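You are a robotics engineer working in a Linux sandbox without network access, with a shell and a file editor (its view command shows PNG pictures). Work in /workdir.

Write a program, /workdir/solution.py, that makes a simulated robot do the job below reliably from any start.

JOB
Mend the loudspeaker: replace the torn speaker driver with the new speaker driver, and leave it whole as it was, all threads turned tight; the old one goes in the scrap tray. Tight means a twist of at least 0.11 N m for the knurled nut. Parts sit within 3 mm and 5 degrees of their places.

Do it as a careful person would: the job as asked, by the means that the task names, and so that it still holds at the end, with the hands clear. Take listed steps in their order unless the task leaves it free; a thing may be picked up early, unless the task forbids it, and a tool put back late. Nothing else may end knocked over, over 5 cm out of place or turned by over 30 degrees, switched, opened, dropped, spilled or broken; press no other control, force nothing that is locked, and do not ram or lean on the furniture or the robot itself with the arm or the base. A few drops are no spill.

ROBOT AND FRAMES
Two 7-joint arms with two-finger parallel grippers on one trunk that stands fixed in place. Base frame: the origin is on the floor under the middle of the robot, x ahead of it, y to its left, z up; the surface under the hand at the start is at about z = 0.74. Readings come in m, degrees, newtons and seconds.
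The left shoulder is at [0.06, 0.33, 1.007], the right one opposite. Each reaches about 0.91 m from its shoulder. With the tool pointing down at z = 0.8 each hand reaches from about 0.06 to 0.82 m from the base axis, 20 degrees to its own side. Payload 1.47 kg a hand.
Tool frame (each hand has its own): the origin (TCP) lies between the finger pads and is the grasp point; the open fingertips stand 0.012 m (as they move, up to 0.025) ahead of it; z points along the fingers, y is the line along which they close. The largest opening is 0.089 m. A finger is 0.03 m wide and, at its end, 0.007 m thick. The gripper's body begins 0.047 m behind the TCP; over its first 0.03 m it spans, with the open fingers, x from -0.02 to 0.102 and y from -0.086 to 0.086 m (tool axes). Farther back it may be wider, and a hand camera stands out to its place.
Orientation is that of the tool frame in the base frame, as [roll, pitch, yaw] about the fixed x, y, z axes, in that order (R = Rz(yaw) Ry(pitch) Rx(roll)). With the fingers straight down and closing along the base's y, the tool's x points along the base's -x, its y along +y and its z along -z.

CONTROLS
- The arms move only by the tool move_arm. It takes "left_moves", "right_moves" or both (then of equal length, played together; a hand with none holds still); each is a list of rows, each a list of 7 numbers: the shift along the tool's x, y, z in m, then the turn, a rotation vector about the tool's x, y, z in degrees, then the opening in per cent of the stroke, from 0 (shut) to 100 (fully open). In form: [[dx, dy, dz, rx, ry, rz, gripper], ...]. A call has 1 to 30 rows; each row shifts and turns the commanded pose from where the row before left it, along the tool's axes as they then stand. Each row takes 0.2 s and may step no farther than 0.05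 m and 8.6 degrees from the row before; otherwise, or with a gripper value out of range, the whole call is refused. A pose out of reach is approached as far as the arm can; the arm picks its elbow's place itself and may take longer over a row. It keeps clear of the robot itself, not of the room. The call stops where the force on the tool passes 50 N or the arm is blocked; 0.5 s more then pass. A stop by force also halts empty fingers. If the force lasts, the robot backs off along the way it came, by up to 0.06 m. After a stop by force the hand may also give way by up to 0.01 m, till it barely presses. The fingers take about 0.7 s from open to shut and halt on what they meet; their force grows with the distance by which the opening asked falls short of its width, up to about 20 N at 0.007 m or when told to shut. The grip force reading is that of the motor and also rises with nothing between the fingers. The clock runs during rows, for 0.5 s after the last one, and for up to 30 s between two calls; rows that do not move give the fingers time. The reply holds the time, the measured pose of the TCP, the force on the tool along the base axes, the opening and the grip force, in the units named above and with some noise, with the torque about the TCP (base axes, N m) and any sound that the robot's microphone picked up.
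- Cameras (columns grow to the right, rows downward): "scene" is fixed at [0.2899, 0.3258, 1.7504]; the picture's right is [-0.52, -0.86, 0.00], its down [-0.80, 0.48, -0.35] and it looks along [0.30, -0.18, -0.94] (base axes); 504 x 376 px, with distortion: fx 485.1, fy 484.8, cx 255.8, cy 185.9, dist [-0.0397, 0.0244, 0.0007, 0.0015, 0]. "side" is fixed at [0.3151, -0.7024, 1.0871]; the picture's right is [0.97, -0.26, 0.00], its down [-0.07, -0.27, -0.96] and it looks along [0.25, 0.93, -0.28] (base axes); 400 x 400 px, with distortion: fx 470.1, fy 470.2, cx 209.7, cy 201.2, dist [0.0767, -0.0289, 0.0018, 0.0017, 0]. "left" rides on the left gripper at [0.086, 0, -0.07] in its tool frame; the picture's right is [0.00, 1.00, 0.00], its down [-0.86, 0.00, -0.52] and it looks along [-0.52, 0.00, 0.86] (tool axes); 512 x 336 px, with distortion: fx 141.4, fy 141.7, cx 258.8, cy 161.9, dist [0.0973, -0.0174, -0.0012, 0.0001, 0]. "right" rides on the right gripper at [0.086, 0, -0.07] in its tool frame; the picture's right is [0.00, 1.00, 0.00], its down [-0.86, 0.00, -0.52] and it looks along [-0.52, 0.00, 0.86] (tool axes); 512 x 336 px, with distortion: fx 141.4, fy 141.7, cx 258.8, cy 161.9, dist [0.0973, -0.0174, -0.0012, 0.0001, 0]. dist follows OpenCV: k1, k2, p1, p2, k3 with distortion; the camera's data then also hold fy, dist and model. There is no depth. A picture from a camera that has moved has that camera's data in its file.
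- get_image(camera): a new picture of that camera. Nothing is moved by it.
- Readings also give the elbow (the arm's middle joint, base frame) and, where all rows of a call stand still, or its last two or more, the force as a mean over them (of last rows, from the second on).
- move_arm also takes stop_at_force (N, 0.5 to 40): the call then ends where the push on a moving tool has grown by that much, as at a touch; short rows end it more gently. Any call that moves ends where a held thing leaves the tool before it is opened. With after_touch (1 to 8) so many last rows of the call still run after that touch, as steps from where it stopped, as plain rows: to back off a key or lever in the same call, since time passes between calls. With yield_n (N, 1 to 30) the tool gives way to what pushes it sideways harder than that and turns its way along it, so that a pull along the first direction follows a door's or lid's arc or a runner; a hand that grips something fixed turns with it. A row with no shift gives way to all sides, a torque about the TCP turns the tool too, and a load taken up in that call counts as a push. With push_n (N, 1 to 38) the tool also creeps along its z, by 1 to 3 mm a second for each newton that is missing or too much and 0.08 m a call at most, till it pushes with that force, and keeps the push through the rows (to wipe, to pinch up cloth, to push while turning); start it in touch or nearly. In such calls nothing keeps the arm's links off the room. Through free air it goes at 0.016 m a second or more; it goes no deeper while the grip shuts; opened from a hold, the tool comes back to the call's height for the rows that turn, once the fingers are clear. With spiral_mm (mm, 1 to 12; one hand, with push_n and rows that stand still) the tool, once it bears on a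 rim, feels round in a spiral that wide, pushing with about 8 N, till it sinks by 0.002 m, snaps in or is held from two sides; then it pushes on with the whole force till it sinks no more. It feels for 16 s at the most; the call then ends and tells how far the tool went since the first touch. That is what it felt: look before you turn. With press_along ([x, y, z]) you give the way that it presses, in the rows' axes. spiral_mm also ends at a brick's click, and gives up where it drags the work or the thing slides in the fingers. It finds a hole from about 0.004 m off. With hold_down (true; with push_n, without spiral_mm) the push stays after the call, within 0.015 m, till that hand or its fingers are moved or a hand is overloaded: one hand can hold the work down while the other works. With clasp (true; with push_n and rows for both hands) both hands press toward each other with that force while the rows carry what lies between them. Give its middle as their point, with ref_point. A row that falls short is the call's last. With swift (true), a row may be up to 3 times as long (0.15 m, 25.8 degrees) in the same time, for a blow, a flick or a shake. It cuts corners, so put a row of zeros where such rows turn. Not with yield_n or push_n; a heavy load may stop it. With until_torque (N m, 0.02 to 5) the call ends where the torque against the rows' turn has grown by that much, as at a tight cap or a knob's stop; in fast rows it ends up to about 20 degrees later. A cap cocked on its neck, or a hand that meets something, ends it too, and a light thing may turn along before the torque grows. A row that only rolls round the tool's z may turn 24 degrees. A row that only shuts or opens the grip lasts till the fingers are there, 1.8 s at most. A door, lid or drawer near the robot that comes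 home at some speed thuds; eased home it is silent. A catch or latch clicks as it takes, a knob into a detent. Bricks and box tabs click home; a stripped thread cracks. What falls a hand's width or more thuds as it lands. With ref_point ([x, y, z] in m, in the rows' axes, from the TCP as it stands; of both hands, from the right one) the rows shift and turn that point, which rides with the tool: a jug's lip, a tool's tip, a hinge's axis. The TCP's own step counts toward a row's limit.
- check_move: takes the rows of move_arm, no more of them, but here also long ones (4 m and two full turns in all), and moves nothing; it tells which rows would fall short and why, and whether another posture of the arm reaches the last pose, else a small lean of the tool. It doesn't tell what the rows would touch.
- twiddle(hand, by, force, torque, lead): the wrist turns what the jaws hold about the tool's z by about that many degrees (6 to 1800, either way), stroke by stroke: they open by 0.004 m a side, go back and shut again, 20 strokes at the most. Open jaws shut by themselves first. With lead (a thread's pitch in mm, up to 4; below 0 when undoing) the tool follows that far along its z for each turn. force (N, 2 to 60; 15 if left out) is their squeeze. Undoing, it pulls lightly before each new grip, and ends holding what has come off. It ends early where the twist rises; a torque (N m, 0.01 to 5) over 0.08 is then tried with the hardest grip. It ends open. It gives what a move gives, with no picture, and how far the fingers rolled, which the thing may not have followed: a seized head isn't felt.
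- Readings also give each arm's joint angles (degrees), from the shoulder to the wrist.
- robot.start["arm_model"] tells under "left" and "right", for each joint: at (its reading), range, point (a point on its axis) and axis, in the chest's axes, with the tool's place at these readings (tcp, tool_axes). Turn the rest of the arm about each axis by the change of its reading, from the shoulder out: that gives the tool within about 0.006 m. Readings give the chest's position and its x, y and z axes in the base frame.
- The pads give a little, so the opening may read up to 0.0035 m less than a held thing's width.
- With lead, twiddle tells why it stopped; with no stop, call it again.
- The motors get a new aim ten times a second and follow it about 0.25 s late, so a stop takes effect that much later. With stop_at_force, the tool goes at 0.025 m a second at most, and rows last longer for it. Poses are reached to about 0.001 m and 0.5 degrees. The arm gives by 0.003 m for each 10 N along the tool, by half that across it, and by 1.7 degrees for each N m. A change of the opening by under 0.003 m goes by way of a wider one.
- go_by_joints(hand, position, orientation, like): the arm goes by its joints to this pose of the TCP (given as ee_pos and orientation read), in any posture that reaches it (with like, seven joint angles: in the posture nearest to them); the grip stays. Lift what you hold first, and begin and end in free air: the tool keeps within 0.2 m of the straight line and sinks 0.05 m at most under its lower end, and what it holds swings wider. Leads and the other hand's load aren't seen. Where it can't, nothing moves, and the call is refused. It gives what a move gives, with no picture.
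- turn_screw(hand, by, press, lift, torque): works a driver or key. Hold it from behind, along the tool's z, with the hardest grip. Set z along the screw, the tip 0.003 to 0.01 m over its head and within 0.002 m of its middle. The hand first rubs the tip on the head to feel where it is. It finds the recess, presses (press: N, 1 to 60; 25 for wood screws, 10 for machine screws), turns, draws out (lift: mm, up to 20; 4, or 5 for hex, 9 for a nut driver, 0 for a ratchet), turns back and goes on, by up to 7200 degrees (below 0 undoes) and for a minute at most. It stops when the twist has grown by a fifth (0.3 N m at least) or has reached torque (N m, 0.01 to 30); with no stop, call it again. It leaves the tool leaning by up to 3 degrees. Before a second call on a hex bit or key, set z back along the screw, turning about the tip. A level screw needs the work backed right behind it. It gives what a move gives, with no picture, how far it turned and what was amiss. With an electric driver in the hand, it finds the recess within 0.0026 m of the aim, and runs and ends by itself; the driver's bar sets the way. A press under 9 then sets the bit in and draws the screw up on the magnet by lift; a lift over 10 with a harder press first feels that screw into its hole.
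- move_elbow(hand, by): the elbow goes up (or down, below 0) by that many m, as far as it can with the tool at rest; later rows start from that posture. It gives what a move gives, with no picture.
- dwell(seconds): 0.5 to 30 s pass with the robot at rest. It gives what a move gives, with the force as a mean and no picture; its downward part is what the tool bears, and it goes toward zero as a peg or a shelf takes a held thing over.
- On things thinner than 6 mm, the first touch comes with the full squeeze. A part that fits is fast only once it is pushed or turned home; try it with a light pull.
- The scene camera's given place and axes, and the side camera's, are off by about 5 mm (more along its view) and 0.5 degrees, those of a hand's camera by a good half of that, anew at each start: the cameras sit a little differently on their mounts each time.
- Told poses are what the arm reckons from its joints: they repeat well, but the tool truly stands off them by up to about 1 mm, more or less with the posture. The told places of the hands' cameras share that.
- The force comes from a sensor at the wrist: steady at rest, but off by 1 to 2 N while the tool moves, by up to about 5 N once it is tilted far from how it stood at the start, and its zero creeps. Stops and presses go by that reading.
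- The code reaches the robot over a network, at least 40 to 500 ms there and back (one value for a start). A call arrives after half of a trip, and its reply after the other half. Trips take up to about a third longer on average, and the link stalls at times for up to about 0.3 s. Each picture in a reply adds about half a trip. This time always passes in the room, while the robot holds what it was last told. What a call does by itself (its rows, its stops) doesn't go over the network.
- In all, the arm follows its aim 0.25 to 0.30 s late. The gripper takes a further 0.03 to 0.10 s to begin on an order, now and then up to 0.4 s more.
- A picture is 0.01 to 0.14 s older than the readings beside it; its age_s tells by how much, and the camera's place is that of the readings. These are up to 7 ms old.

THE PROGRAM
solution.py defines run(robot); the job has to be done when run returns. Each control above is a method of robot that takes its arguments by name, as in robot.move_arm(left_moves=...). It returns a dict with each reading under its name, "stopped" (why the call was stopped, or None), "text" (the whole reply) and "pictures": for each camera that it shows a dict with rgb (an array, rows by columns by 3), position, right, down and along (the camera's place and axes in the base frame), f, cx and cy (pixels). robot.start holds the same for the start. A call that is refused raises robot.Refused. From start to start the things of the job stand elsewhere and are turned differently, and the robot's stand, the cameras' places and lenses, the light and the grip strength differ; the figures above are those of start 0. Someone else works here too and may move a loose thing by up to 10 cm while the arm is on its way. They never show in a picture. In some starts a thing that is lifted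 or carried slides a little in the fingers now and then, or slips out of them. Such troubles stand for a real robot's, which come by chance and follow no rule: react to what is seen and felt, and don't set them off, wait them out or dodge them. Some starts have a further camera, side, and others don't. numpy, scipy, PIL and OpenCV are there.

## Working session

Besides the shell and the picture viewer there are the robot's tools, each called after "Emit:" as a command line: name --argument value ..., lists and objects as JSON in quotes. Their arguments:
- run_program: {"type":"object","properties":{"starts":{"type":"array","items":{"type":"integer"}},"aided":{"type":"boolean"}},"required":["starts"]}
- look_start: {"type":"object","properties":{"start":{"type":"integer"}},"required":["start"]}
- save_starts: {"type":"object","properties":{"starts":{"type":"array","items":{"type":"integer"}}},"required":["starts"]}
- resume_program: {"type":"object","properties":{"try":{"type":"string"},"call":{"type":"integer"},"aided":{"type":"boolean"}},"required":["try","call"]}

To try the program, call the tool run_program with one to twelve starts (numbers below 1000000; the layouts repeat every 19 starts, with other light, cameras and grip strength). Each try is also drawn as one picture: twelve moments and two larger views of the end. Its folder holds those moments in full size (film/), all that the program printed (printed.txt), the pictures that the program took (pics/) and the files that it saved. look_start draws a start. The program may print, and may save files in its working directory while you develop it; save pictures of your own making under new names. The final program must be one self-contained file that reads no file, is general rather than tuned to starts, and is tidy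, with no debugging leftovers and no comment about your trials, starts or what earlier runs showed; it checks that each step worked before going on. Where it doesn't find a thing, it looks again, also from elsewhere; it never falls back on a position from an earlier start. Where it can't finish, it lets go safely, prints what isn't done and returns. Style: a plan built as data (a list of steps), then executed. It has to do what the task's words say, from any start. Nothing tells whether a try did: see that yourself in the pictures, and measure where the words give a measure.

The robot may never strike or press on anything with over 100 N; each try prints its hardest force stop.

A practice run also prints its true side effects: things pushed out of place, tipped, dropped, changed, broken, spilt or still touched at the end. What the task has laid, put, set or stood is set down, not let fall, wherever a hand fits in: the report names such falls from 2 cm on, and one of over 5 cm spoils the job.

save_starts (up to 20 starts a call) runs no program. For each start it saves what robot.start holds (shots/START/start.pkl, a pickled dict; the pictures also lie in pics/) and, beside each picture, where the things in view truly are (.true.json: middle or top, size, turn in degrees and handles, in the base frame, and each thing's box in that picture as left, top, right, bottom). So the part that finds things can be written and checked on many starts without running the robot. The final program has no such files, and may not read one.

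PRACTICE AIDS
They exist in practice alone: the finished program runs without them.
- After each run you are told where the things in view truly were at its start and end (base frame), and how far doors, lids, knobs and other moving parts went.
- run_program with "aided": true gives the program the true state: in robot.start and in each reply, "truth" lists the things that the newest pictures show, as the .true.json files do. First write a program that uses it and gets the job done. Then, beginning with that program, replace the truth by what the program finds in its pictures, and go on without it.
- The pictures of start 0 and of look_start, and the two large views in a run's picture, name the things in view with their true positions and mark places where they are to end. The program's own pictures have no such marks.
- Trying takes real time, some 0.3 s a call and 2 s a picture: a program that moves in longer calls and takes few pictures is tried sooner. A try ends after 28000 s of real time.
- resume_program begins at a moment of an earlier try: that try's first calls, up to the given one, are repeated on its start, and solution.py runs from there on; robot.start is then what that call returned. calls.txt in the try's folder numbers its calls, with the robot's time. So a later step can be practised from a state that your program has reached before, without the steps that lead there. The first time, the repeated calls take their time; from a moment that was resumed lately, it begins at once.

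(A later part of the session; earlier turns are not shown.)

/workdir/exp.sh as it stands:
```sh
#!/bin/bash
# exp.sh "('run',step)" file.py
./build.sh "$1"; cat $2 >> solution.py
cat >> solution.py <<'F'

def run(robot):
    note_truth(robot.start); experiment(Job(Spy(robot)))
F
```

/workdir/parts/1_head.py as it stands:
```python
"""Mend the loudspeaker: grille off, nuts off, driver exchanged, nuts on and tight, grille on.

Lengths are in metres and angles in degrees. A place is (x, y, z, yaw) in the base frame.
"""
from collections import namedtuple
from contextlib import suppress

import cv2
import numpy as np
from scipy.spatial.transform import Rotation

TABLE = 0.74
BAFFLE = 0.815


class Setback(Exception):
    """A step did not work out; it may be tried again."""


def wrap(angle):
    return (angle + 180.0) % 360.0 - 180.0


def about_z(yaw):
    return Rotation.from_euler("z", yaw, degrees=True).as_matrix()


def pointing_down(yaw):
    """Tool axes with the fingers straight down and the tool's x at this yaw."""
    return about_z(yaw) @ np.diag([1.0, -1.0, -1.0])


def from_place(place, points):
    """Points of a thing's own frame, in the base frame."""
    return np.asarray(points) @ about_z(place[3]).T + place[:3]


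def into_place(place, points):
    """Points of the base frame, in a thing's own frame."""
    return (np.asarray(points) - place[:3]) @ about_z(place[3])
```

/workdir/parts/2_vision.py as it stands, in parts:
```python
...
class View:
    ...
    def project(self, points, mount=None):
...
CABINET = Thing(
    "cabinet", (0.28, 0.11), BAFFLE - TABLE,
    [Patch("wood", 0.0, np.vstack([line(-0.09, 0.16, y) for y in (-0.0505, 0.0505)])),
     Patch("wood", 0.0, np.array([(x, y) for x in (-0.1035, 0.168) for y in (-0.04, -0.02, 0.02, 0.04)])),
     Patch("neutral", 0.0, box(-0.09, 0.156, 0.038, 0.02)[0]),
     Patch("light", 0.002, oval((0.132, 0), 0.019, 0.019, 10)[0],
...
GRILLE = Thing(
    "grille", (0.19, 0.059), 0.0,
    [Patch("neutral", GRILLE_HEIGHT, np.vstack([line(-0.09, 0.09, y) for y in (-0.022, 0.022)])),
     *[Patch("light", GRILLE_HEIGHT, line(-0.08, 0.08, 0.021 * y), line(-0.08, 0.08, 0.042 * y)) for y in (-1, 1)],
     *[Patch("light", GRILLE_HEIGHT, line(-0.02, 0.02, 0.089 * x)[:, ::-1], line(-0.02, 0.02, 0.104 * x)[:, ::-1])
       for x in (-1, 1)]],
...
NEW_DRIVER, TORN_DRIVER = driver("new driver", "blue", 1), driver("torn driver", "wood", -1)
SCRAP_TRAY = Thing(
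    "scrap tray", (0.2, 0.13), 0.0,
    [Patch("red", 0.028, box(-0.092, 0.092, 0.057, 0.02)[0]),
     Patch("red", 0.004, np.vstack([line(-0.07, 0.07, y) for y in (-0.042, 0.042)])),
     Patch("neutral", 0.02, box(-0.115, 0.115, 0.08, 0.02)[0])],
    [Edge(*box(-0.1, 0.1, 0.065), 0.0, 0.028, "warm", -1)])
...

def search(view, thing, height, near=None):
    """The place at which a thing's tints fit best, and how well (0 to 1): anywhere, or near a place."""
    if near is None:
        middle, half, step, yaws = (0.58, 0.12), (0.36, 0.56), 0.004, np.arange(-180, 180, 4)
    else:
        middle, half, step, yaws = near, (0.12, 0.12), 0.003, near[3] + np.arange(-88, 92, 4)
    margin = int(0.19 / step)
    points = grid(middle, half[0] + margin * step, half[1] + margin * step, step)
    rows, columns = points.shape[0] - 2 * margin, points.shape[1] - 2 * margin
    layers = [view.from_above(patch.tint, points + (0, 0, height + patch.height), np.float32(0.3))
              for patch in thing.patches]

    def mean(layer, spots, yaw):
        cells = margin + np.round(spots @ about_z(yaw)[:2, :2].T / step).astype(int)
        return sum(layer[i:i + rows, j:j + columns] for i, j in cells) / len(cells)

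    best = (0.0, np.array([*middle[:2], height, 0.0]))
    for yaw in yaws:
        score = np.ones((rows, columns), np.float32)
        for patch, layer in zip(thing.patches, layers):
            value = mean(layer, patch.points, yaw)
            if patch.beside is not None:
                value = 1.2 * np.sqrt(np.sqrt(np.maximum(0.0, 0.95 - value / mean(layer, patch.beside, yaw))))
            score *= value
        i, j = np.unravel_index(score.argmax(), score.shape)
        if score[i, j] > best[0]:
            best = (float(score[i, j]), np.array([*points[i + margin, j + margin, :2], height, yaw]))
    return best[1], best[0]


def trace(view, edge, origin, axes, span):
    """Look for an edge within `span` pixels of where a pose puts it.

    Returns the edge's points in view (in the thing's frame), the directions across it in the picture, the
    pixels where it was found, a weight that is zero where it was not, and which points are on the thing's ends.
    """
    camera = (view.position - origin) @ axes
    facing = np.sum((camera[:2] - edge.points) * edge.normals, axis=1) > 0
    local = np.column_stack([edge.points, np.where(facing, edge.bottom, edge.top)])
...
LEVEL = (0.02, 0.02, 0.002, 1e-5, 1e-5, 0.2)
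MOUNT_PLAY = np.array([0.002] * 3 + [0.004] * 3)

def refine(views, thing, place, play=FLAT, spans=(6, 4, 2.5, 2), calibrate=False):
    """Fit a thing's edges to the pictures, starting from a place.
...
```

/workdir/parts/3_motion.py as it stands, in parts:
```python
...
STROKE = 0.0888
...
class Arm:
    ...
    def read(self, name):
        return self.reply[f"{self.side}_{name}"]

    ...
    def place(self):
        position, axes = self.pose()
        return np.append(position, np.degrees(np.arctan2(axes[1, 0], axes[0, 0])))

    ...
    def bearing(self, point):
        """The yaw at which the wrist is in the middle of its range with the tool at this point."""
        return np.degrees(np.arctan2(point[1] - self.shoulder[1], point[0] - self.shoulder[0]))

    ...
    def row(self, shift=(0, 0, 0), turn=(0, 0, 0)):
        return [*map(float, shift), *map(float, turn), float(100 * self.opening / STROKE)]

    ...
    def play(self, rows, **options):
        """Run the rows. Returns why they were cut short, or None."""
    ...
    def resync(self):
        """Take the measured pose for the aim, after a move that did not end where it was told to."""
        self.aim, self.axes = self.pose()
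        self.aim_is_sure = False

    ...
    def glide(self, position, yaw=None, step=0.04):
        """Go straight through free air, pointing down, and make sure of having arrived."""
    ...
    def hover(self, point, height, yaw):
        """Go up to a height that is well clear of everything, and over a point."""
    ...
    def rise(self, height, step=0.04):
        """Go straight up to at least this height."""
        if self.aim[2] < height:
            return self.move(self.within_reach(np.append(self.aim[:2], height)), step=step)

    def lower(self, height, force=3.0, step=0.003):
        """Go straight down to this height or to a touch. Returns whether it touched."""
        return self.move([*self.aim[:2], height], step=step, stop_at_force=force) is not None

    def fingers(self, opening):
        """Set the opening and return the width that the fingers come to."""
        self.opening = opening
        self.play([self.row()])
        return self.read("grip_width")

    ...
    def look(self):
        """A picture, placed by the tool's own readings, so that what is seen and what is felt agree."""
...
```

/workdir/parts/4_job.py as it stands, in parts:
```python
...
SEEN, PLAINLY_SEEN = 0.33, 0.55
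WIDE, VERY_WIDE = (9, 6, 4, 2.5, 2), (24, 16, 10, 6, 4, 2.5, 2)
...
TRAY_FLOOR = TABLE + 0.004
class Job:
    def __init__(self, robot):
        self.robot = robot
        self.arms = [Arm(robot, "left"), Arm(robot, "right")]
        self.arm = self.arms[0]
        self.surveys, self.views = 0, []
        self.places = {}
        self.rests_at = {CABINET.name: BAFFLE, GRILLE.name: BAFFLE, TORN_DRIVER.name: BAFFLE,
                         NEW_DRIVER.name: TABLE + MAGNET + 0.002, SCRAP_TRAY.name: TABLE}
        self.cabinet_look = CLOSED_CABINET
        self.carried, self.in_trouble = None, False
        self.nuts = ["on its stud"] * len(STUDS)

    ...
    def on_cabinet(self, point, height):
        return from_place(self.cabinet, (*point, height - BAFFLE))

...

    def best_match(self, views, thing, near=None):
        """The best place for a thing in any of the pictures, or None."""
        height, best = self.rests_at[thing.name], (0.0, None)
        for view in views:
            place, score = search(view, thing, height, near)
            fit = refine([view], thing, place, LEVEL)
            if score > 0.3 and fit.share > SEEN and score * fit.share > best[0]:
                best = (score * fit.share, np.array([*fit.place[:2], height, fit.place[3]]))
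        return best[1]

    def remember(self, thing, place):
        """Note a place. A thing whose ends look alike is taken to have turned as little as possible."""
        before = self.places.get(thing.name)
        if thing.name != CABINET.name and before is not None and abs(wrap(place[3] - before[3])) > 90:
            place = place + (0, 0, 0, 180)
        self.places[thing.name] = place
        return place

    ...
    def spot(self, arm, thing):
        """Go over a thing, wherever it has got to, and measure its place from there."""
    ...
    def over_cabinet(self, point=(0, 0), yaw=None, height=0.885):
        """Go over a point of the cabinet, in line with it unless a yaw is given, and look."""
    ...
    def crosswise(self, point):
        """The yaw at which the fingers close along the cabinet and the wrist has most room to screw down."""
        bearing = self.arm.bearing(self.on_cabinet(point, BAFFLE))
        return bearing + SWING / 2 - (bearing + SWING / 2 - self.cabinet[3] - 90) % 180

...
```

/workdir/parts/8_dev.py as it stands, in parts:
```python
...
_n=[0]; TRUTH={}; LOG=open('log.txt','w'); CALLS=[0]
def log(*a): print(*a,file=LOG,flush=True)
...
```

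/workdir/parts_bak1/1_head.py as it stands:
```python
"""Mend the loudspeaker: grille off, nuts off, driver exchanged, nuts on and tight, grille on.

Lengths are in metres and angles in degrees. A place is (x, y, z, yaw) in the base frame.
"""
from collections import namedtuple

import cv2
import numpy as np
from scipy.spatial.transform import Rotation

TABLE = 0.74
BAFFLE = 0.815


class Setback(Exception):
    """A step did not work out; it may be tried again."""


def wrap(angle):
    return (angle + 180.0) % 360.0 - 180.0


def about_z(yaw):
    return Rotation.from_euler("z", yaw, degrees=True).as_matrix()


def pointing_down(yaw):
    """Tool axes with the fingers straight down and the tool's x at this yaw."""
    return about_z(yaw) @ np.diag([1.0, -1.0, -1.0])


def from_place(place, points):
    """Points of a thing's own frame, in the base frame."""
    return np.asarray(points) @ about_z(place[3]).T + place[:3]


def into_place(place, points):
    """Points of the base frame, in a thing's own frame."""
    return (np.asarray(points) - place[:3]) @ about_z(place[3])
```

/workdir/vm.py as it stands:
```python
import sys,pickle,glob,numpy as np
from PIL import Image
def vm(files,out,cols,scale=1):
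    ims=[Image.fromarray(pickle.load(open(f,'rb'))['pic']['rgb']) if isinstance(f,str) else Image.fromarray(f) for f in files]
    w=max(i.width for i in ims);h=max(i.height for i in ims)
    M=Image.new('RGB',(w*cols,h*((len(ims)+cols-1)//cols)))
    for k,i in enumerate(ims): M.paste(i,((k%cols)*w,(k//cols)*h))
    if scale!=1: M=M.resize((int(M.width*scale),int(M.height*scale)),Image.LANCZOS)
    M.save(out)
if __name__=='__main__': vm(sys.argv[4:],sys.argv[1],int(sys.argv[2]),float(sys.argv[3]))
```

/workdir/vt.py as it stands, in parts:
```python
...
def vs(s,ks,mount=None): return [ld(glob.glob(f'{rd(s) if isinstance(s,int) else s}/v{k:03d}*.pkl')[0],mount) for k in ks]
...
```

View /workdir/my/a.png

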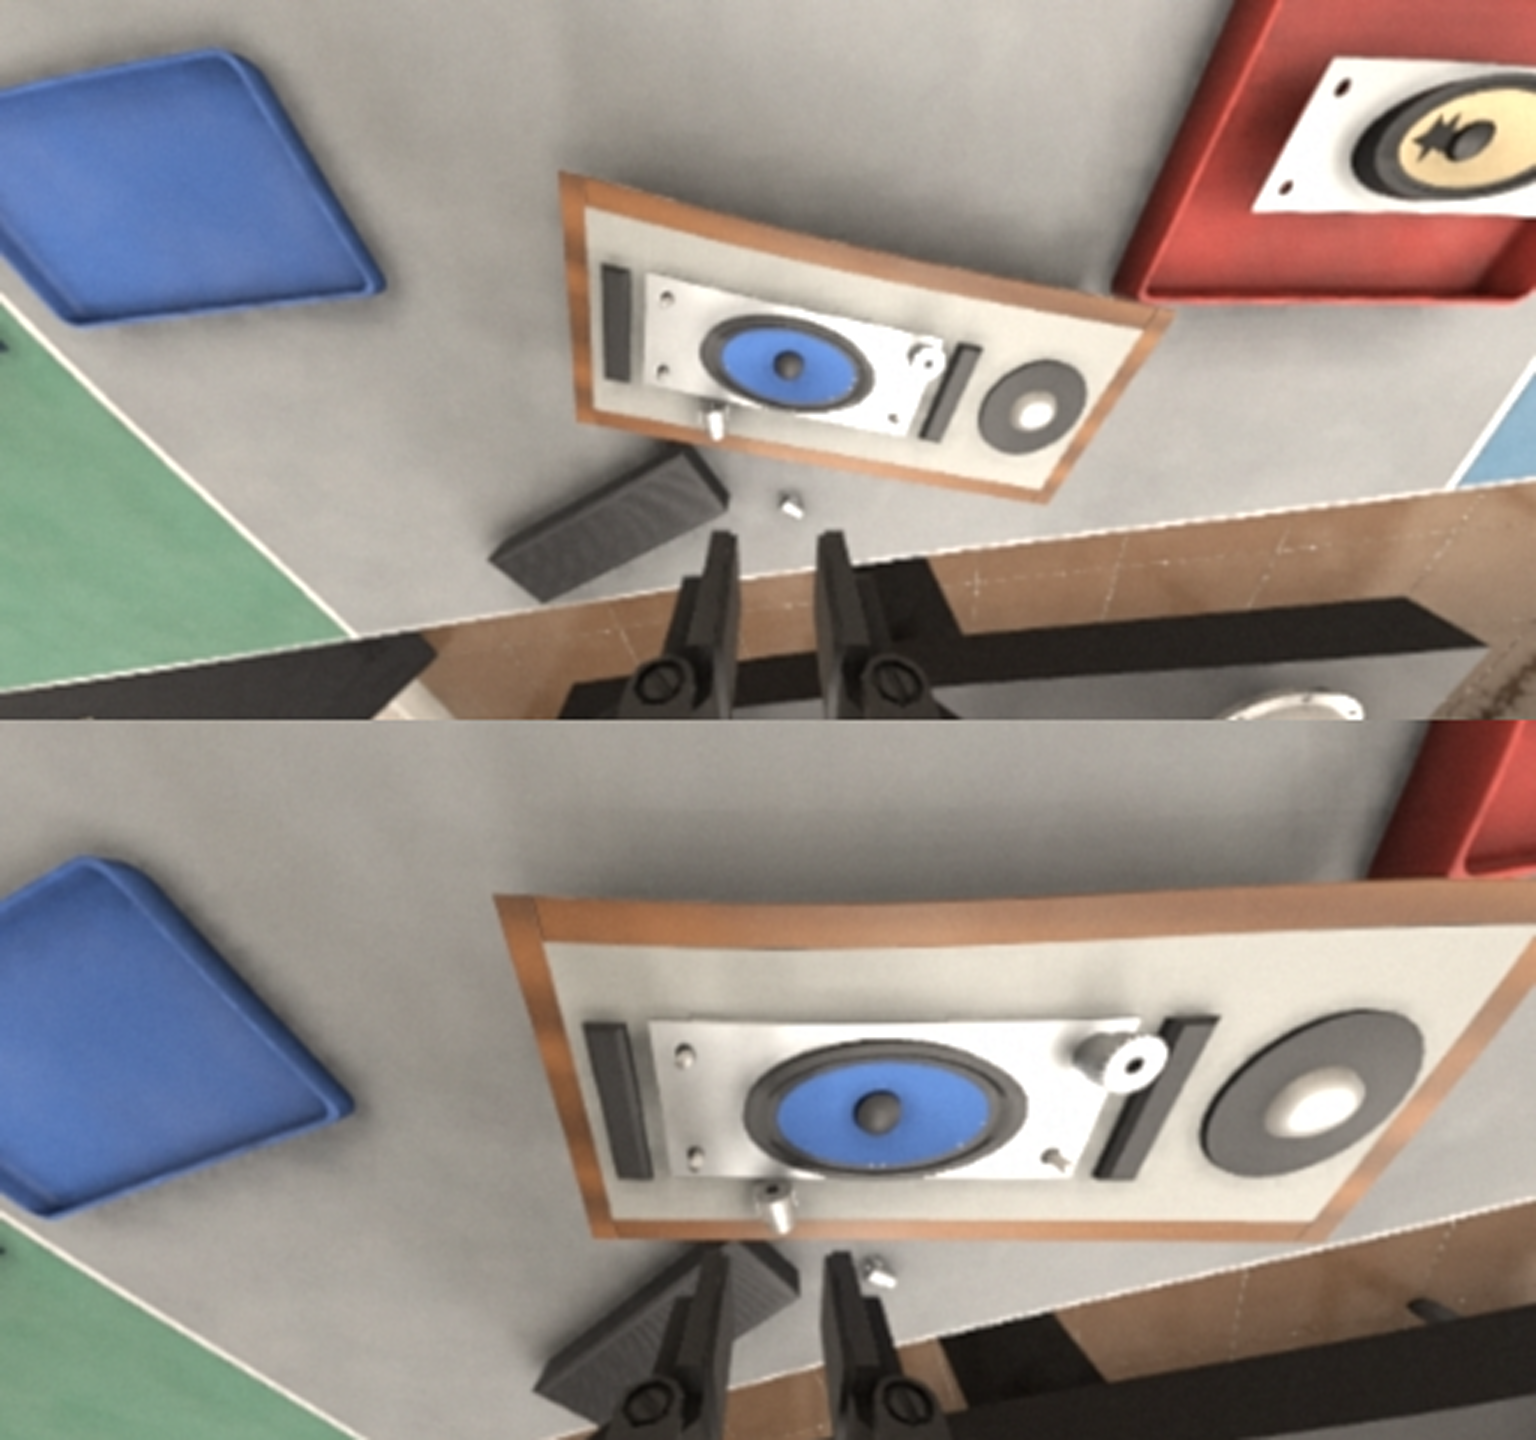

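```bash
cd /workdir; rm -rf parts_bak2; cp -r parts parts_bak2; python3 - <<'F'
import re
p='parts/2_vision.py'; s=open(p).read()
s=s.replace('''    """The place at which a thing's tints fit best, and how well (0 to 1): anywhere, or near a place."""''','''    """The few places, anywhere or near a given one, at which a thing's tints fit, each with how well (0 to 1)."""''')
old=s[s.index("    best = (0.0, np.array([*middle[:2], height, 0.0]))"):s.index("def trace(")]
new='''    scores = np.ones((len(yaws), rows, columns), np.float32)
    for score, yaw in zip(scores, yaws):
        for patch, layer in zip(thing.patches, layers):
            value = mean(layer, patch.points, yaw)
            if patch.beside is not None:
                value = 1.2 * np.sqrt(np.sqrt(np.maximum(0.0, 0.95 - value / mean(layer, patch.beside, yaw))))
            score *= value
    return [(np.array([*points[i + margin, j + margin, :2], height, yaws[k]]), score)
            for (k, i, j), score in peaks(scores, int(0.03 / step), 0.25, 4)]


'''
s=s.replace(old,new)
s=s.replace('''def search(view''','''def peaks(scores, apart, least, count):
    """The highest scores in a stack of grids that lie so many cells apart, each with its indices."""
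    scores, found = scores.copy(), []
    while len(found) < count and scores.max() > least:
        *_, i, j = index = np.unravel_index(scores.argmax(), scores.shape)
        found.append((index, float(scores[index])))
        scores[..., max(0, i - apart):i + apart, max(0, j - apart):j + apart] = 0.0
    return found


def search(view''')
s=s.replace('''MOUNT_PLAY =''','''ASKEW = (0.02, 0.02, 0.01, 0.2, 0.1, 0.2)
MOUNT_PLAY =''',1)
open(p,'w').write(s)
F
cat t7.py; cat > t15.py <<'F'
from vt import *
np.set_printoptions(precision=4)
VW=(24, 16, 10, 6, 4, 2.5, 2); W=(9, 6, 4, 2.5, 2)
for k in (14,15,16):
    v=vs('runs/029_start30',[k])[0]
    for h in (TABLE,BAFFLE+.008):
        for p,s in search(v,GRILLE,h,np.array([.654,.074,0,-55])):
            print(k,p,round(s,2),*[(f.place,round(f.tilt),round(f.share,2)) for f in (refine([v],GRILLE,p,ASKEW,sp) for sp in (W,VW))])
print(v.truth['speaker grille'])
v=vs('runs/029_start33',[24])[0]
for p,s in search(v,TORN_DRIVER,.77,np.array([.465,-.09,0,-100])): print(p,s,refine([v],TORN_DRIVER,p,LEVEL))
F
python3 t15.py
```

```text
from vt import *
from multiprocessing import Pool
def one(s):
    V=vs(s,[1,2,3,4]); T={}
    for v in V: T.update(v.truth)
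    out=[]
    for th,nm,h in ((CABINET,'loudspeaker cabinet',BAFFLE),(NEW_DRIVER,'new speaker driver',0.772),(SCRAP_TRAY,'scrap tray',TABLE)):
        t=T[nm][0]; p=np.array([*t['centre'][:2],h,t['yaw']])
        if th is CABINET: p[:3]=from_place(p,(-0.032,0,0))
        o=[]
        for v in V:
            q,sc=search(v,th,h)
            if sc>0.25:
                f=refine([v],th,q,LEVEL); e=1000*np.linalg.norm((f.place-p)[:2])
                o.append(f"{'' if e<16 else 'X'}{sc:.2f}/{f.share:.2f}/{e:.0f}")
        out.append(' '.join(o))
    return f"{s} "+' | '.join(out)
with Pool(2) as P: print('\n'.join(P.map(one,range(19))))
14 [  0.705  -0.004   0.74  -63.   ] 0.6 (array([  0.7032,  -0.0085,   0.7404, -58.9339]), 1, np.float64(0.21)) (array([  0.7023,  -0.0166,   0.7351, -50.6964]), 104, np.float64(0.65))
14 [  0.693   0.026   0.74  -63.   ] 0.46 (array([  0.6876,   0.024 ,   0.7386, -65.2507]), 11, np.float64(0.21)) (array([  0.6796,   0.0245,   0.7397, -61.4155]), 116, np.float64(0.18))
14 [  0.66   0.02   0.74 -75.  ] 0.42 (array([  0.6591,   0.0212,   0.7462, -69.2889]), 7, np.float64(0.25)) (array([  0.7054,   0.0157,   0.7394, -92.8863]), 4, np.float64(0.08))
14 [   0.546    0.086    0.74  -115.   ] 0.37 (array([   0.5253,    0.0869,    0.7431, -125.1141]), 1, np.float64(0.31)) (array([   0.5255,    0.0875,    0.7429, -125.763 ]), 1, np.float64(0.28))
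14 [  0.648   0.062   0.823 -51.   ] 0.87 (array([  0.647 ,   0.0635,   0.8248, -49.1248]), 21, np.float64(0.69)) (array([  0.647 ,   0.0635,   0.8248, -49.1309]), 21, np.float64(0.69))
14 [  0.699   0.077   0.823 -51.   ] 0.44 (array([  0.6906,   0.0774,   0.8321, -47.8088]), 14, np.float64(0.39)) (array([  0.695 ,   0.0785,   0.8329, -49.0191]), 4, np.float64(0.35))
14 [ 0.633 -0.001  0.823 17.   ] 0.43 (array([ 0.6326, -0.0101,  0.8264, 22.281 ]), 2, np.float64(0.22)) (array([ 0.6365, -0.0266,  0.8251, 36.3958]), 15, np.float64(0.41))
14 [   0.588    0.053    0.823 -103.   ] 0.36 (array([   0.5938,    0.0533,    0.8251, -101.2357]), 1, np.float64(0.16)) (array([  0.6121,   0.0555,   0.8195, -82.146 ]), 1, np.float64(0.07))
15 [  0.705  -0.004   0.74  -63.   ] 0.59 (array([  0.7087,  -0.0048,   0.7423, -64.4656]), 1, np.float64(0.19)) (array([  0.7014,  -0.0154,   0.7355, -50.6732]), 104, np.float64(0.67))
15 [  0.693   0.026   0.74  -63.   ] 0.45 (array([  0.6873,   0.0249,   0.739 , -65.8868]), 9, np.float64(0.21)) (array([  0.6762,   0.0416,   0.7357, -61.7789]), 120, np.float64(0.21))
15 [  0.66   0.02   0.74 -75.  ] 0.42 (array([  0.6595,   0.0189,   0.7431, -69.5241]), 6, np.float64(0.24)) (array([  0.6598,   0.0103,   0.7381, -71.0217]), 5, np.float64(0.04))
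15 [  0.666   0.062   0.74  -55.   ] 0.33 (array([  0.6612,   0.0603,   0.718 , -49.3672]), 56, np.float64(0.38)) (array([  0.6821,   0.0517,   0.7389, -10.5314]), 52, np.float64(0.01))
15 [  0.648   0.062   0.823 -51.   ] 0.87 (array([  0.6471,   0.0634,   0.8248, -49.1457]), 22, np.float64(0.68)) (array([  0.6471,   0.0634,   0.8248, -49.1401]), 22, np.float64(0.69))
15 [  0.699   0.077   0.823 -51.   ] 0.43 (array([  0.6908,   0.0785,   0.8299, -48.0008]), 11, np.float64(0.38)) (array([  0.6984,   0.074 ,   0.827 , -50.068 ]), 3, np.float64(0.18))
15 [  0.729   0.029   0.823 -55.   ] 0.32 (array([  0.7285,   0.0379,   0.823 , -48.8547]), 2, np.float64(0.2)) (array([  0.72  ,   0.0601,   0.819 , -64.5919]), 2, np.float64(0.06))
15 [ 0.66  -0.046  0.823 33.   ] 0.3 (array([ 0.658 , -0.0519,  0.8237, 35.0714]), 1, np.float64(0.31)) (array([ 0.6517, -0.0661,  0.8251, 26.1333]), 52, np.float64(0.63))
16 [ 0.573  0.095  0.74  29.   ] 0.48 (array([ 0.5729,  0.0838,  0.7383, 38.62  ]), 2, np.float64(0.21)) (array([ 0.5769,  0.0799,  0.7369, 34.8766]), 2, np.float64(0.25))
16 [ 0.6   0.17  0.74 21.  ] 0.33 (array([ 0.6061,  0.1706,  0.7386, 38.8635]), 5, np.float64(0.45)) (array([0.5871, 0.1743, 0.7375, 8.525 ]), 5, np.float64(0.1))
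16 [   0.537    0.125    0.74  -127.   ] 0.27 (array([   0.5294,    0.1292,    0.7425, -131.1621]), 3, np.float64(0.36)) (array([   0.5106,    0.1412,    0.7536, -124.741 ]), 14, np.float64(0.36))
16 [   0.63     0.131    0.74  -119.   ] 0.25 (array([   0.6399,    0.1313,    0.7374, -137.4433]), 7, np.float64(0.28)) (array([   0.6158,    0.163 ,    0.7482, -137.1311]), 5, np.float64(0.44))
16 [   0.618    0.092    0.823 -139.   ] 0.42 (array([   0.624 ,    0.0958,    0.8243, -149.2672]), 3, np.float64(0.09)) (array([   0.6201,    0.0937,    0.8275, -155.2083]), 7, np.float64(0.06))
16 [  0.651   0.068   0.823 -35.   ] 0.39 (array([  0.6539,   0.0682,   0.8259, -40.8621]), 16, np.float64(0.37)) (array([  0.649 ,   0.0635,   0.8327, -48.159 ]), 20, np.float64(0.62))
16 [  0.699   0.191   0.823 -35.   ] 0.38 (array([  0.7004,   0.2002,   0.8224, -35.3354]), 8, np.float64(0.07)) (array([  0.6958,   0.1955,   0.8188, -18.6089]), 36, np.float64(0.42))
16 [   0.651    0.098    0.823 -135.   ] 0.37 (array([   0.6412,    0.0975,    0.8234, -129.0213]), 2, np.float64(0.17)) (array([   0.6431,    0.1184,    0.8218, -161.2912]), 20, np.float64(0.07))
[{'name': 'speaker grille', 'centre': [0.643, 0.06, 0.838], 'size': [0.19, 0.059, 0.026], 'yaw': -49.0, 'tilt': 21, 'foot_top_z': [0.815, 0.86]}]
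[   0.528    0.       0.77  -152.   ] 0.4471321403980255 Fit(place=array([   0.5284,   -0.001 ,    0.7699, -154.1668]), tilt=np.float64(0.0), share=np.float64(0.125))
[   0.465   -0.087    0.77  -104.   ] 0.4180014431476593 Fit(place=array([   0.4625,   -0.0878,    0.7648, -100.2071]), tilt=np.float64(8.537736462515939e-07), share=np.float64(0.8273444347063978))
[  0.495   0.003   0.77  -52.   ] 0.3258199691772461 Fit(place=array([  0.4943,   0.0033,   0.77  , -52.3382]), tilt=np.float64(0.0), share=np.float64(0.10409971759665011))
```

```bash
cd /workdir; cat > t16.py <<'F'
from vt import *
from multiprocessing import Pool
import re
W=(9, 6, 4, 2.5, 2)
NM={'cabinet':(CABINET,'loudspeaker cabinet'),'new driver':(NEW_DRIVER,'new speaker driver'),'torn driver':(TORN_DRIVER,'torn speaker driver'),'scrap tray':(SCRAP_TRAY,'scrap tray'),'grille':(GRILLE,'speaker grille')}
def one(r):
    L=open(r+'/log.txt').read().split('\n'); out=[]
    for n,l in enumerate(L):
        m=re.match(r'\d+ PIC (\d+) \w+ look<glance',l)
        if not m: continue
        name=re.search(r'search ([a-z ]+?) \[',L[n+1]).group(1); th,nm=NM[name]
        v=vs(r,[int(m.group(1))])[0]; t=v.truth[nm][0]; near=v.d['places'][name]; p=np.array([*t['centre'][:2],near[2],t['yaw']])
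        if th is CABINET: p[:3]=from_place(p,(-0.032,0,0))
        tr,fa=(0,0),(0,0)
        for q,sc in search(v,th,near[2],near):
            f=refine([v],th,q,LEVEL); e=np.linalg.norm((f.place-p)[:2])
            if e<0.016 and abs(wrap(2*(f.place[3]-p[3])))<16: tr=max(tr,(sc,f.share),key=np.prod)
            else: fa=max(fa,(sc,f.share),key=np.prod)
        out.append((name,r[-2:],tr,fa))
    return out
with Pool(2) as P: R=sum(P.map(one,sorted(glob.glob('runs/029_start*'))),[])
for name in NM:
    r=[x for x in R if x[0]==name]
    print(name,len(r),'lowest true',[(x[1],'%.2f/%.2f'%x[2]) for x in sorted(r,key=lambda x:np.prod(x[2]))[:5]],'\n    highest false',[(x[1],'%.2f/%.2f'%x[3]) for x in sorted(r,key=lambda x:-np.prod(x[3]))[:5]])
F
time python3 t16.py
```

```text
cabinet 22 lowest true [('30', '0.48/0.65'), ('22', '0.51/0.84'), ('26', '0.54/0.80'), ('19', '0.54/0.81'), ('25', '0.55/0.83')] 
    highest false [('19', '0.00/0.00'), ('20', '0.00/0.00'), ('21', '0.00/0.00'), ('22', '0.00/0.00'), ('23', '0.00/0.00')]
new driver 11 lowest true [('19', '0.85/0.95'), ('23', '0.89/0.94'), ('31', '0.90/0.95'), ('21', '0.93/0.95'), ('28', '0.96/0.92')] 
    highest false [('21', '0.40/0.22'), ('32', '0.54/0.15'), ('25', '0.57/0.12'), ('19', '0.38/0.18'), ('22', '0.36/0.15')]
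torn driver 46 lowest true [('33', '0.33/0.83'), ('33', '0.42/0.82'), ('33', '0.42/0.83'), ('33', '0.41/0.84'), ('33', '0.40/0.87')] 
    highest false [('33', '0.45/0.17'), ('33', '0.51/0.15'), ('25', '0.43/0.18'), ('33', '0.46/0.16'), ('33', '0.47/0.15')]
scrap tray 22 lowest true [('20', '0.81/0.96'), ('32', '0.86/0.92'), ('32', '0.87/0.93'), ('21', '0.93/0.95'), ('20', '0.92/0.97')] 
    highest false [('28', '0.63/0.44'), ('23', '0.63/0.43'), ('28', '0.58/0.43'), ('22', '0.57/0.43'), ('19', '0.59/0.41')]
grille 25 lowest true [('32', '0.44/0.62'), ('30', '0.72/0.44'), ('33', '0.46/0.76'), ('20', '0.56/0.66'), ('31', '0.55/0.67')] 
    highest false [('28', '0.68/0.31'), ('28', '0.32/0.50'), ('30', '0.37/0.37'), ('25', '0.27/0.44'), ('22', '0.38/0.30')]
real	0m9.378s
user	0m14.358s
sys	0m0.339s
```

```bash
cd /workdir; cat > e1.py <<'F'
def experiment(job):
    arm=job.arm; arm.opening=0.0; rng=np.random.default_rng(1)
    arm.play([arm.row()]); arm.resync(); arm.rise(0.88)
    job.spot(arm,CABINET); job.over_cabinet()
    def nuts(): return [t for k,v in TRUTH.items() if 'nut' in k for t in v]
    def ring(p,h,back=0.02):
        for tw in (-150,-90,-30,30,90,150):
            yaw=arm.bearing(p)+tw
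            arm.glide(np.array([*p[:2],h])+about_z(yaw)@(back,0,0),yaw); arm.look()
        print('ring',_n[0]-5,_n[0],nuts())
    for k,pt in enumerate([(-0.045,-0.028),(0.045,-0.03),(-0.05,0.012),(-0.035,0.035),(-0.064,-0.014)]):
        p=job.on_cabinet(pt,0.868)
        arm.hover(p,0.868,arm.bearing(p)+rng.uniform(-100,100)); arm.fingers(0.03); arm.rise(0.885); arm.fingers(STROKE)
        ring(p,0.87)
        c=min((np.array(t['centre']) for t in nuts()),key=lambda c:np.linalg.norm(c[:2]-p[:2]))
        arm.fingers(0.032); arm.glide([*c[:2],0.88],job.crosswise(pt)); arm.lower(c[2]+0.021); print('grip',arm.fingers(0.0)); arm.rise(0.875)
    arm.rise(0.9); arm.glide([0.40,0.0,0.9]); arm.glide([0.40,0.0,0.775]); arm.fingers(STROKE); arm.rise(0.80)
    ring(np.array([0.40,0.0]),0.80)
    arm.rise(0.9); ring(job.on_cabinet((0,0),0),0.90,0.05)
F
./exp.sh "('029_start31',11)" e1.py; sed -i 's/spy_on(.search.*/spy_on("search",lambda a,k,r:f"{a[1].name} "+" ".join(f"{p} {s:.2f}" for p,s in r[:2]))/' parts/8_dev.py
python3 - <<'F'
p='/workdir/parts/4_job.py'; s=open(p).read()
old=s[s.index("    def best_match("):s.index("    def remember(")]
new='''    def best_match(self, views, thing, near=None):
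        """The best place for a thing in any of the pictures, or None. One that is astray may lie anyhow."""
        astray, best = thing is self.astray, (0.2, None)
        heights = (TRAY_FLOOR + thing.foot, BAFFLE + 0.008) if astray else (self.rests_at[thing.name],)
        for view, height in product(views, heights):
            for place, score in search(view, thing, height, near):
                fit = refine([view], thing, place, ASKEW, WIDE) if astray else refine([view], thing, place, LEVEL)
                if fit.share > SEEN and fit.tilt < 40 and score * fit.share > best[0]:
                    best = (score * fit.share, fit.place if astray else np.insert(fit.place[[0, 1, 3]], 2, height))
        return best[1]

'''
s=s.replace(old,new).replace("self.carried, self.in_trouble = None, False","self.carried, self.astray, self.in_trouble = None, None, False")
open(p,'w').write(s)
p='/workdir/parts/1_head.py'; s=open(p).read()
s=s.replace("from contextlib import suppress\n","from contextlib import suppress\nfrom itertools import product\n")
open(p,'w').write(s)
F
./exp.sh "('029_start31',11)" e1.py
```

```text
(no output)
```

Emit:
resume_program --try "029_start31" --call 399 --aided true

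```text
start 31: the program ran to its end; ended at 1044 s after 249 calls; force stops 0; side effects: none; picture: runs/033_start31/film.png
truly, at the start (base frame, m): loudspeaker cabinet middle [0.57, 0.087, 0.783], turned -100.0 degrees; new speaker driver middle [0.483, 0.42, 0.761], turned -38.0 degrees; speaker grille middle [0.576, 0.118, 0.828], turned -100.0 degrees; speaker scrap top [0.585, -0.19, 0.744], turned -103.0 degrees; scrap tray middle [0.585, -0.19, 0.754], turned -103.0 degrees
truly, at the end (base frame, m): loudspeaker cabinet middle [0.574, 0.133, 0.783], turned -128.0 degrees; new speaker driver middle [0.595, 0.158, 0.806], turned -129.0 degrees; knurled nut middle [0.395, 0.004, 0.746], turned -42.0 degrees; knurled nut middle [0.498, 0.145, 0.748], turned -141.0 degrees; knurled nut middle [0.428, 0.133, 0.746], turned -49.0 degrees; knurled nut middle [0.569, 0.099, 0.826], turned -130.0 degrees; speaker grille middle [0.44, 0.28, 0.753], turned 110.0 degrees; torn speaker driver middle [0.591, -0.192, 0.765], turned 75.0 degrees; speaker scrap top [0.589, -0.192, 0.744], turned -105.0 degrees; spares tray middle [0.675, 0.431, 0.747], turned -92.0 degrees; loudspeaker leaflet middle [0.907, 0.113, 0.873], turned -86.0 degrees; scrap tray middle [0.589, -0.192, 0.754], turned -105.0 degrees
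37, 0.826], 'size': [0.014, 0.014, 0.017], 'yaw': -116.0, 'tilt': 0, 'foot_top_z': [0.818, 0.835]}]
grip 0.0132
ring 21 26 [{'name': 'knurled nut', 'centre': [0.627, 0.127, 0.821], 'size': [0.014, 0.014, 0.017], 'yaw': 163.0, 'tilt': 90, 'foot_top_z': [0.812, 0.831]}, {'name': 'knurled nut', 'centre': [0.498, 0.145, 0.748], 'size': [0.014, 0.014, 0.017], 'yaw': -141.0, 'tilt': 0, 'foot_top_z': [0.74, 0.757]}, {'name': 'knurled nut', 'centre': [0.428, 0.133, 0.746], 'size': [0.014, 0.014, 0.017], 'yaw': -49.0, 'tilt': 90, 'foot_top_z': [0.737, 0.756]}, {'name': 'knurled nut', 'centre': [0.551, 0.037, 0.826], 'size': [0.014, 0.014, 0.017], 'yaw': -116.0, 'tilt': 0, 'foot_top_z': [0.818, 0.835]}]
grip 0.0172
ring 27 32 [{'name': 'knurled nut', 'centre': [0.556, 0.187, 0.821], 'size': [0.014, 0.014, 0.017], 'yaw': -49.0, 'tilt': 90, 'foot_top_z': [0.812, 0.831]}, {'name': 'knurled nut', 'centre': [0.498, 0.145, 0.748], 'size': [0.014, 0.014, 0.017], 'yaw': -141.0, 'tilt': 0, 'foot_top_z': [0.74, 0.757]}, {'name': 'knurled nut', 'centre': [0.428, 0.133, 0.746], 'size': [0.014, 0.014, 0.017], 'yaw': -49.0, 'tilt': 90, 'foot_top_z': [0.737, 0.756]}, {'name': 'knurled nut', 'centre': [0.551, 0.037, 0.826], 'size': [0.014, 0.014, 0.017], 'yaw': -116.0, 'tilt': 0, 'foot_top_z': [0.818, 0.835]}]
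grip 0.0204
ring 33 38 [{'name': 'knurled nut', 'centre': [0.395, 0.004, 0.746], 'size': [0.014, 0.014, 0.017], 'yaw': -42.0, 'tilt': 90, 'foot_top_z': [0.737, 0.756]}, {'name': 'knurled nut', 'centre': [0.498, 0.145, 0.748], 'size': [0.014, 0.014, 0.017], 'yaw': -141.0, 'tilt': 0, 'foot_top_z': [0.74, 0.757]}, {'name': 'knurled nut', 'centre': [0.428, 0.133, 0.746], 'size': [0.014, 0.014, 0.017], 'yaw': -49.0, 'tilt': 90, 'foot_top_z': [0.737, 0.756]}, {'name': 'knurled nut', 'centre': [0.569, 0.099, 0.826], 'size': [0.014, 0.014, 0.017], 'yaw': -130.0, 'tilt': 0, 'foot_top_z': [0.818, 0.835]}]
ring 39 44 [{'name': 'knurled nut', 'centre': [0.395, 0.004, 0.746], 'size': [0.014, 0.014, 0.017], 'yaw': -42.0, 'tilt': 90, 'foot_top_z': [0.737, 0.756]}, {'name': 'knurled nut', 'centre': [0.498, 0.145, 0.748], 'size': [0.014, 0.014, 0.017], 'yaw': -141.0, 'tilt': 0, 'foot_top_z': [0.74, 0.757]}, {'name': 'knurled nut', 'centre': [0.428, 0.133, 0.746], 'size': [0.014, 0.014, 0.017], 'yaw': -49.0, 'tilt': 90, 'foot_top_z': [0.737, 0.756]}, {'name': 'knurled nut', 'centre': [0.569, 0.099, 0.826], 'size': [0.014, 0.014, 0.017], 'yaw': -130.0, 'tilt': 0, 'foot_top_z': [0.818, 0.835]}]
```

```bash
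cd /workdir; python3 -c "
from vt import *
rows=[]
for a in (3,9,15,21,27,33):
    V=vs('runs/033_start31',range(a,a+6)); print(a,[(t['centre'],t['tilt']) for t in V[0].truth['knurled nut']],V[0].tool[0])
    rows.append(np.hstack([v.raw[105:195,215:305] for v in V]))
cv2.imwrite('my/a.png',cv2.resize(np.vstack(rows),None,fx=2.6,fy=2.6,interpolation=cv2.INTER_CUBIC)[...,::-1])"
```

```text
3 [([0.552, 0.168, 0.823], 65), ([0.498, 0.145, 0.748], 0), ([0.428, 0.133, 0.746], 90), ([0.554, 0.05, 0.826], 0)] [0.53 0.16 0.87]
9 [([0.498, 0.145, 0.748], 0), ([0.428, 0.133, 0.746], 90), ([0.554, 0.05, 0.826], 0)] [0.5  0.08 0.87]
15 [([0.551, 0.159, 0.823], 75), ([0.498, 0.145, 0.748], 0), ([0.428, 0.133, 0.746], 90), ([0.551, 0.037, 0.826], 0)] [0.57 0.15 0.87]
21 [([0.627, 0.127, 0.821], 90), ([0.498, 0.145, 0.748], 0), ([0.428, 0.133, 0.746], 90), ([0.551, 0.037, 0.826], 0)] [0.59 0.13 0.87]
27 [([0.556, 0.187, 0.821], 90), ([0.498, 0.145, 0.748], 0), ([0.428, 0.133, 0.746], 90), ([0.551, 0.037, 0.826], 0)] [0.55 0.17 0.87]
33 [([0.395, 0.004, 0.746], 90), ([0.498, 0.145, 0.748], 0), ([0.428, 0.133, 0.746], 90), ([0.553, 0.035, 0.826], 0)] [0.38 0.   0.8 ]
```

View /workdir/my/a.png

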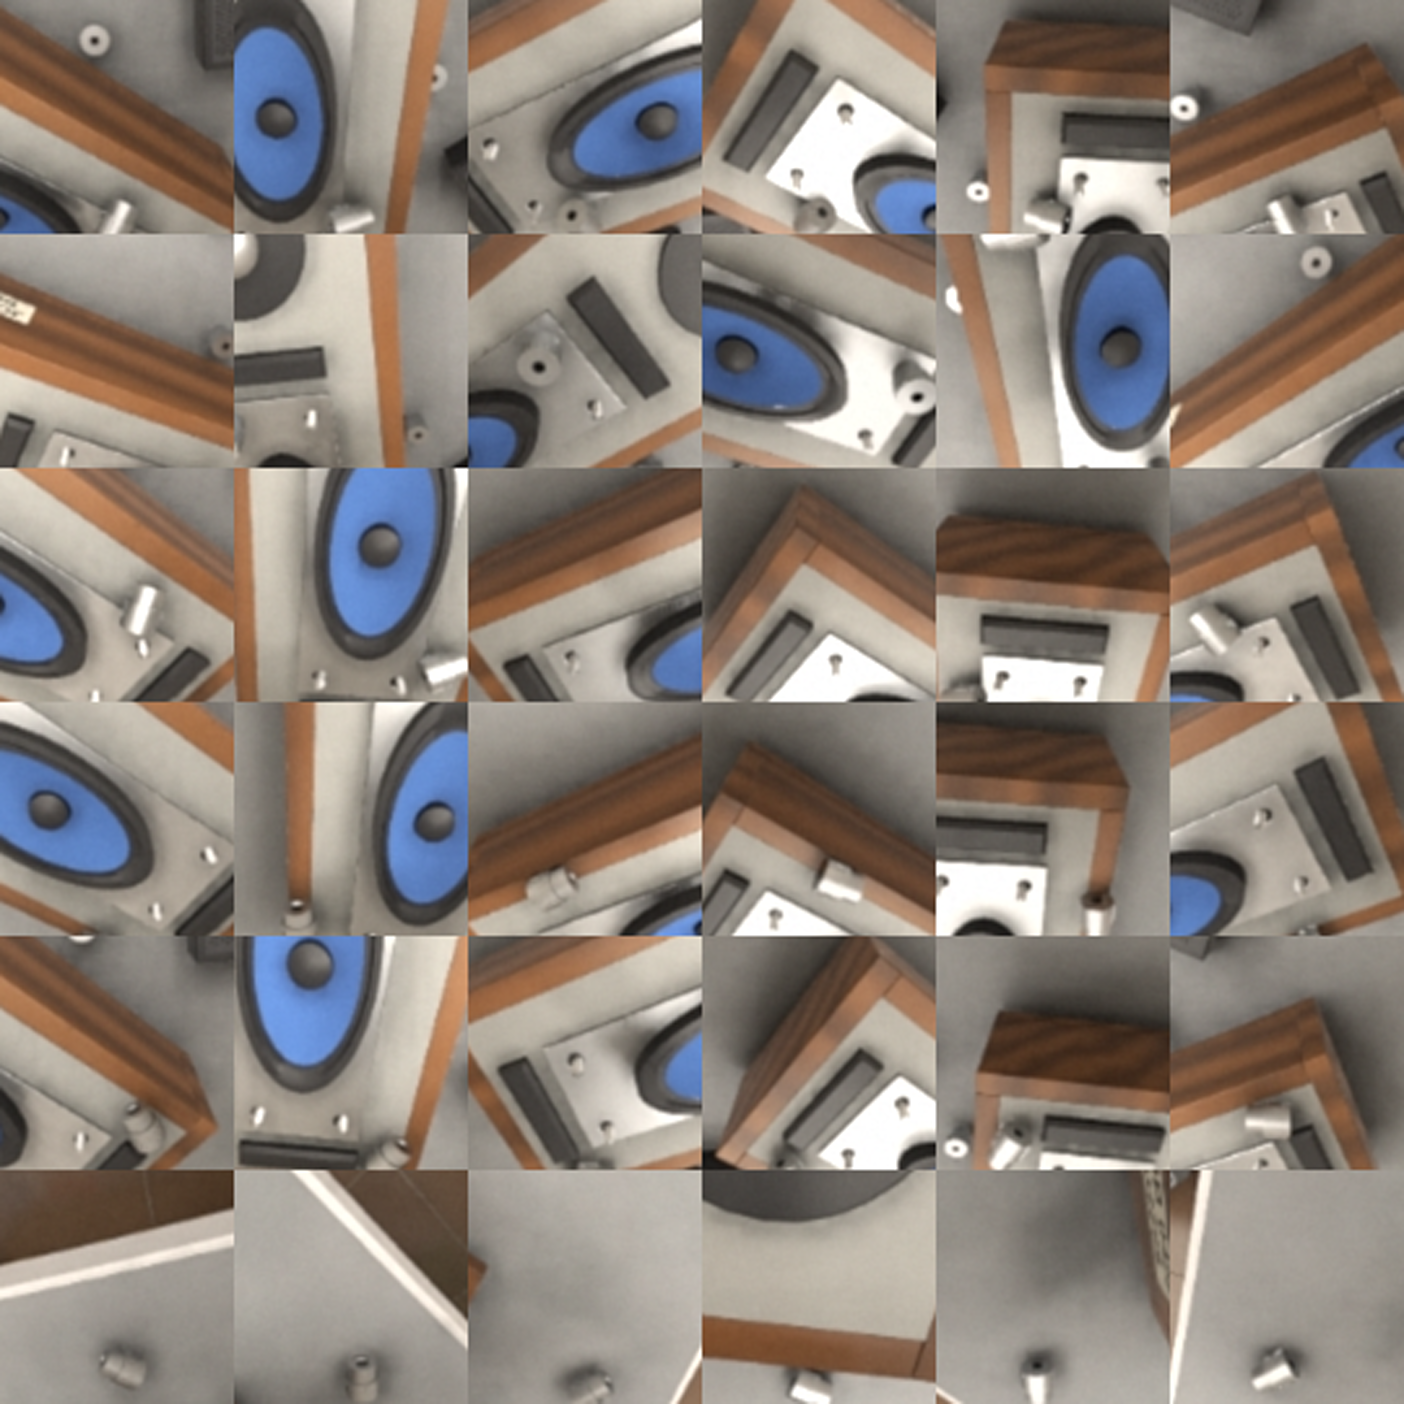

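```bash
cd /workdir; python3 -c "
from vt import *
rows=[]
for a,c in ((33,(0.395,0.004,0.746)),(21,(0.627,0.127,0.821)),(3,(0.552,0.168,0.823)),(21,(0.551,0.037,0.826))):
    V=vs('runs/033_start31',range(a,a+6)); r=[]
    for v in V:
        x,y=np.round(v.project(np.array(c))).astype(int); r.append(np.pad(v.raw,((50,50),(50,50),(0,0)))[y+32:y+68,x+32:x+68])
    rows.append(np.hstack(r))
cv2.imwrite('my/a.png',cv2.resize(np.vstack(rows),None,fx=7,fy=7,interpolation=cv2.INTER_CUBIC)[...,::-1])"
```

```text
(no output)
```

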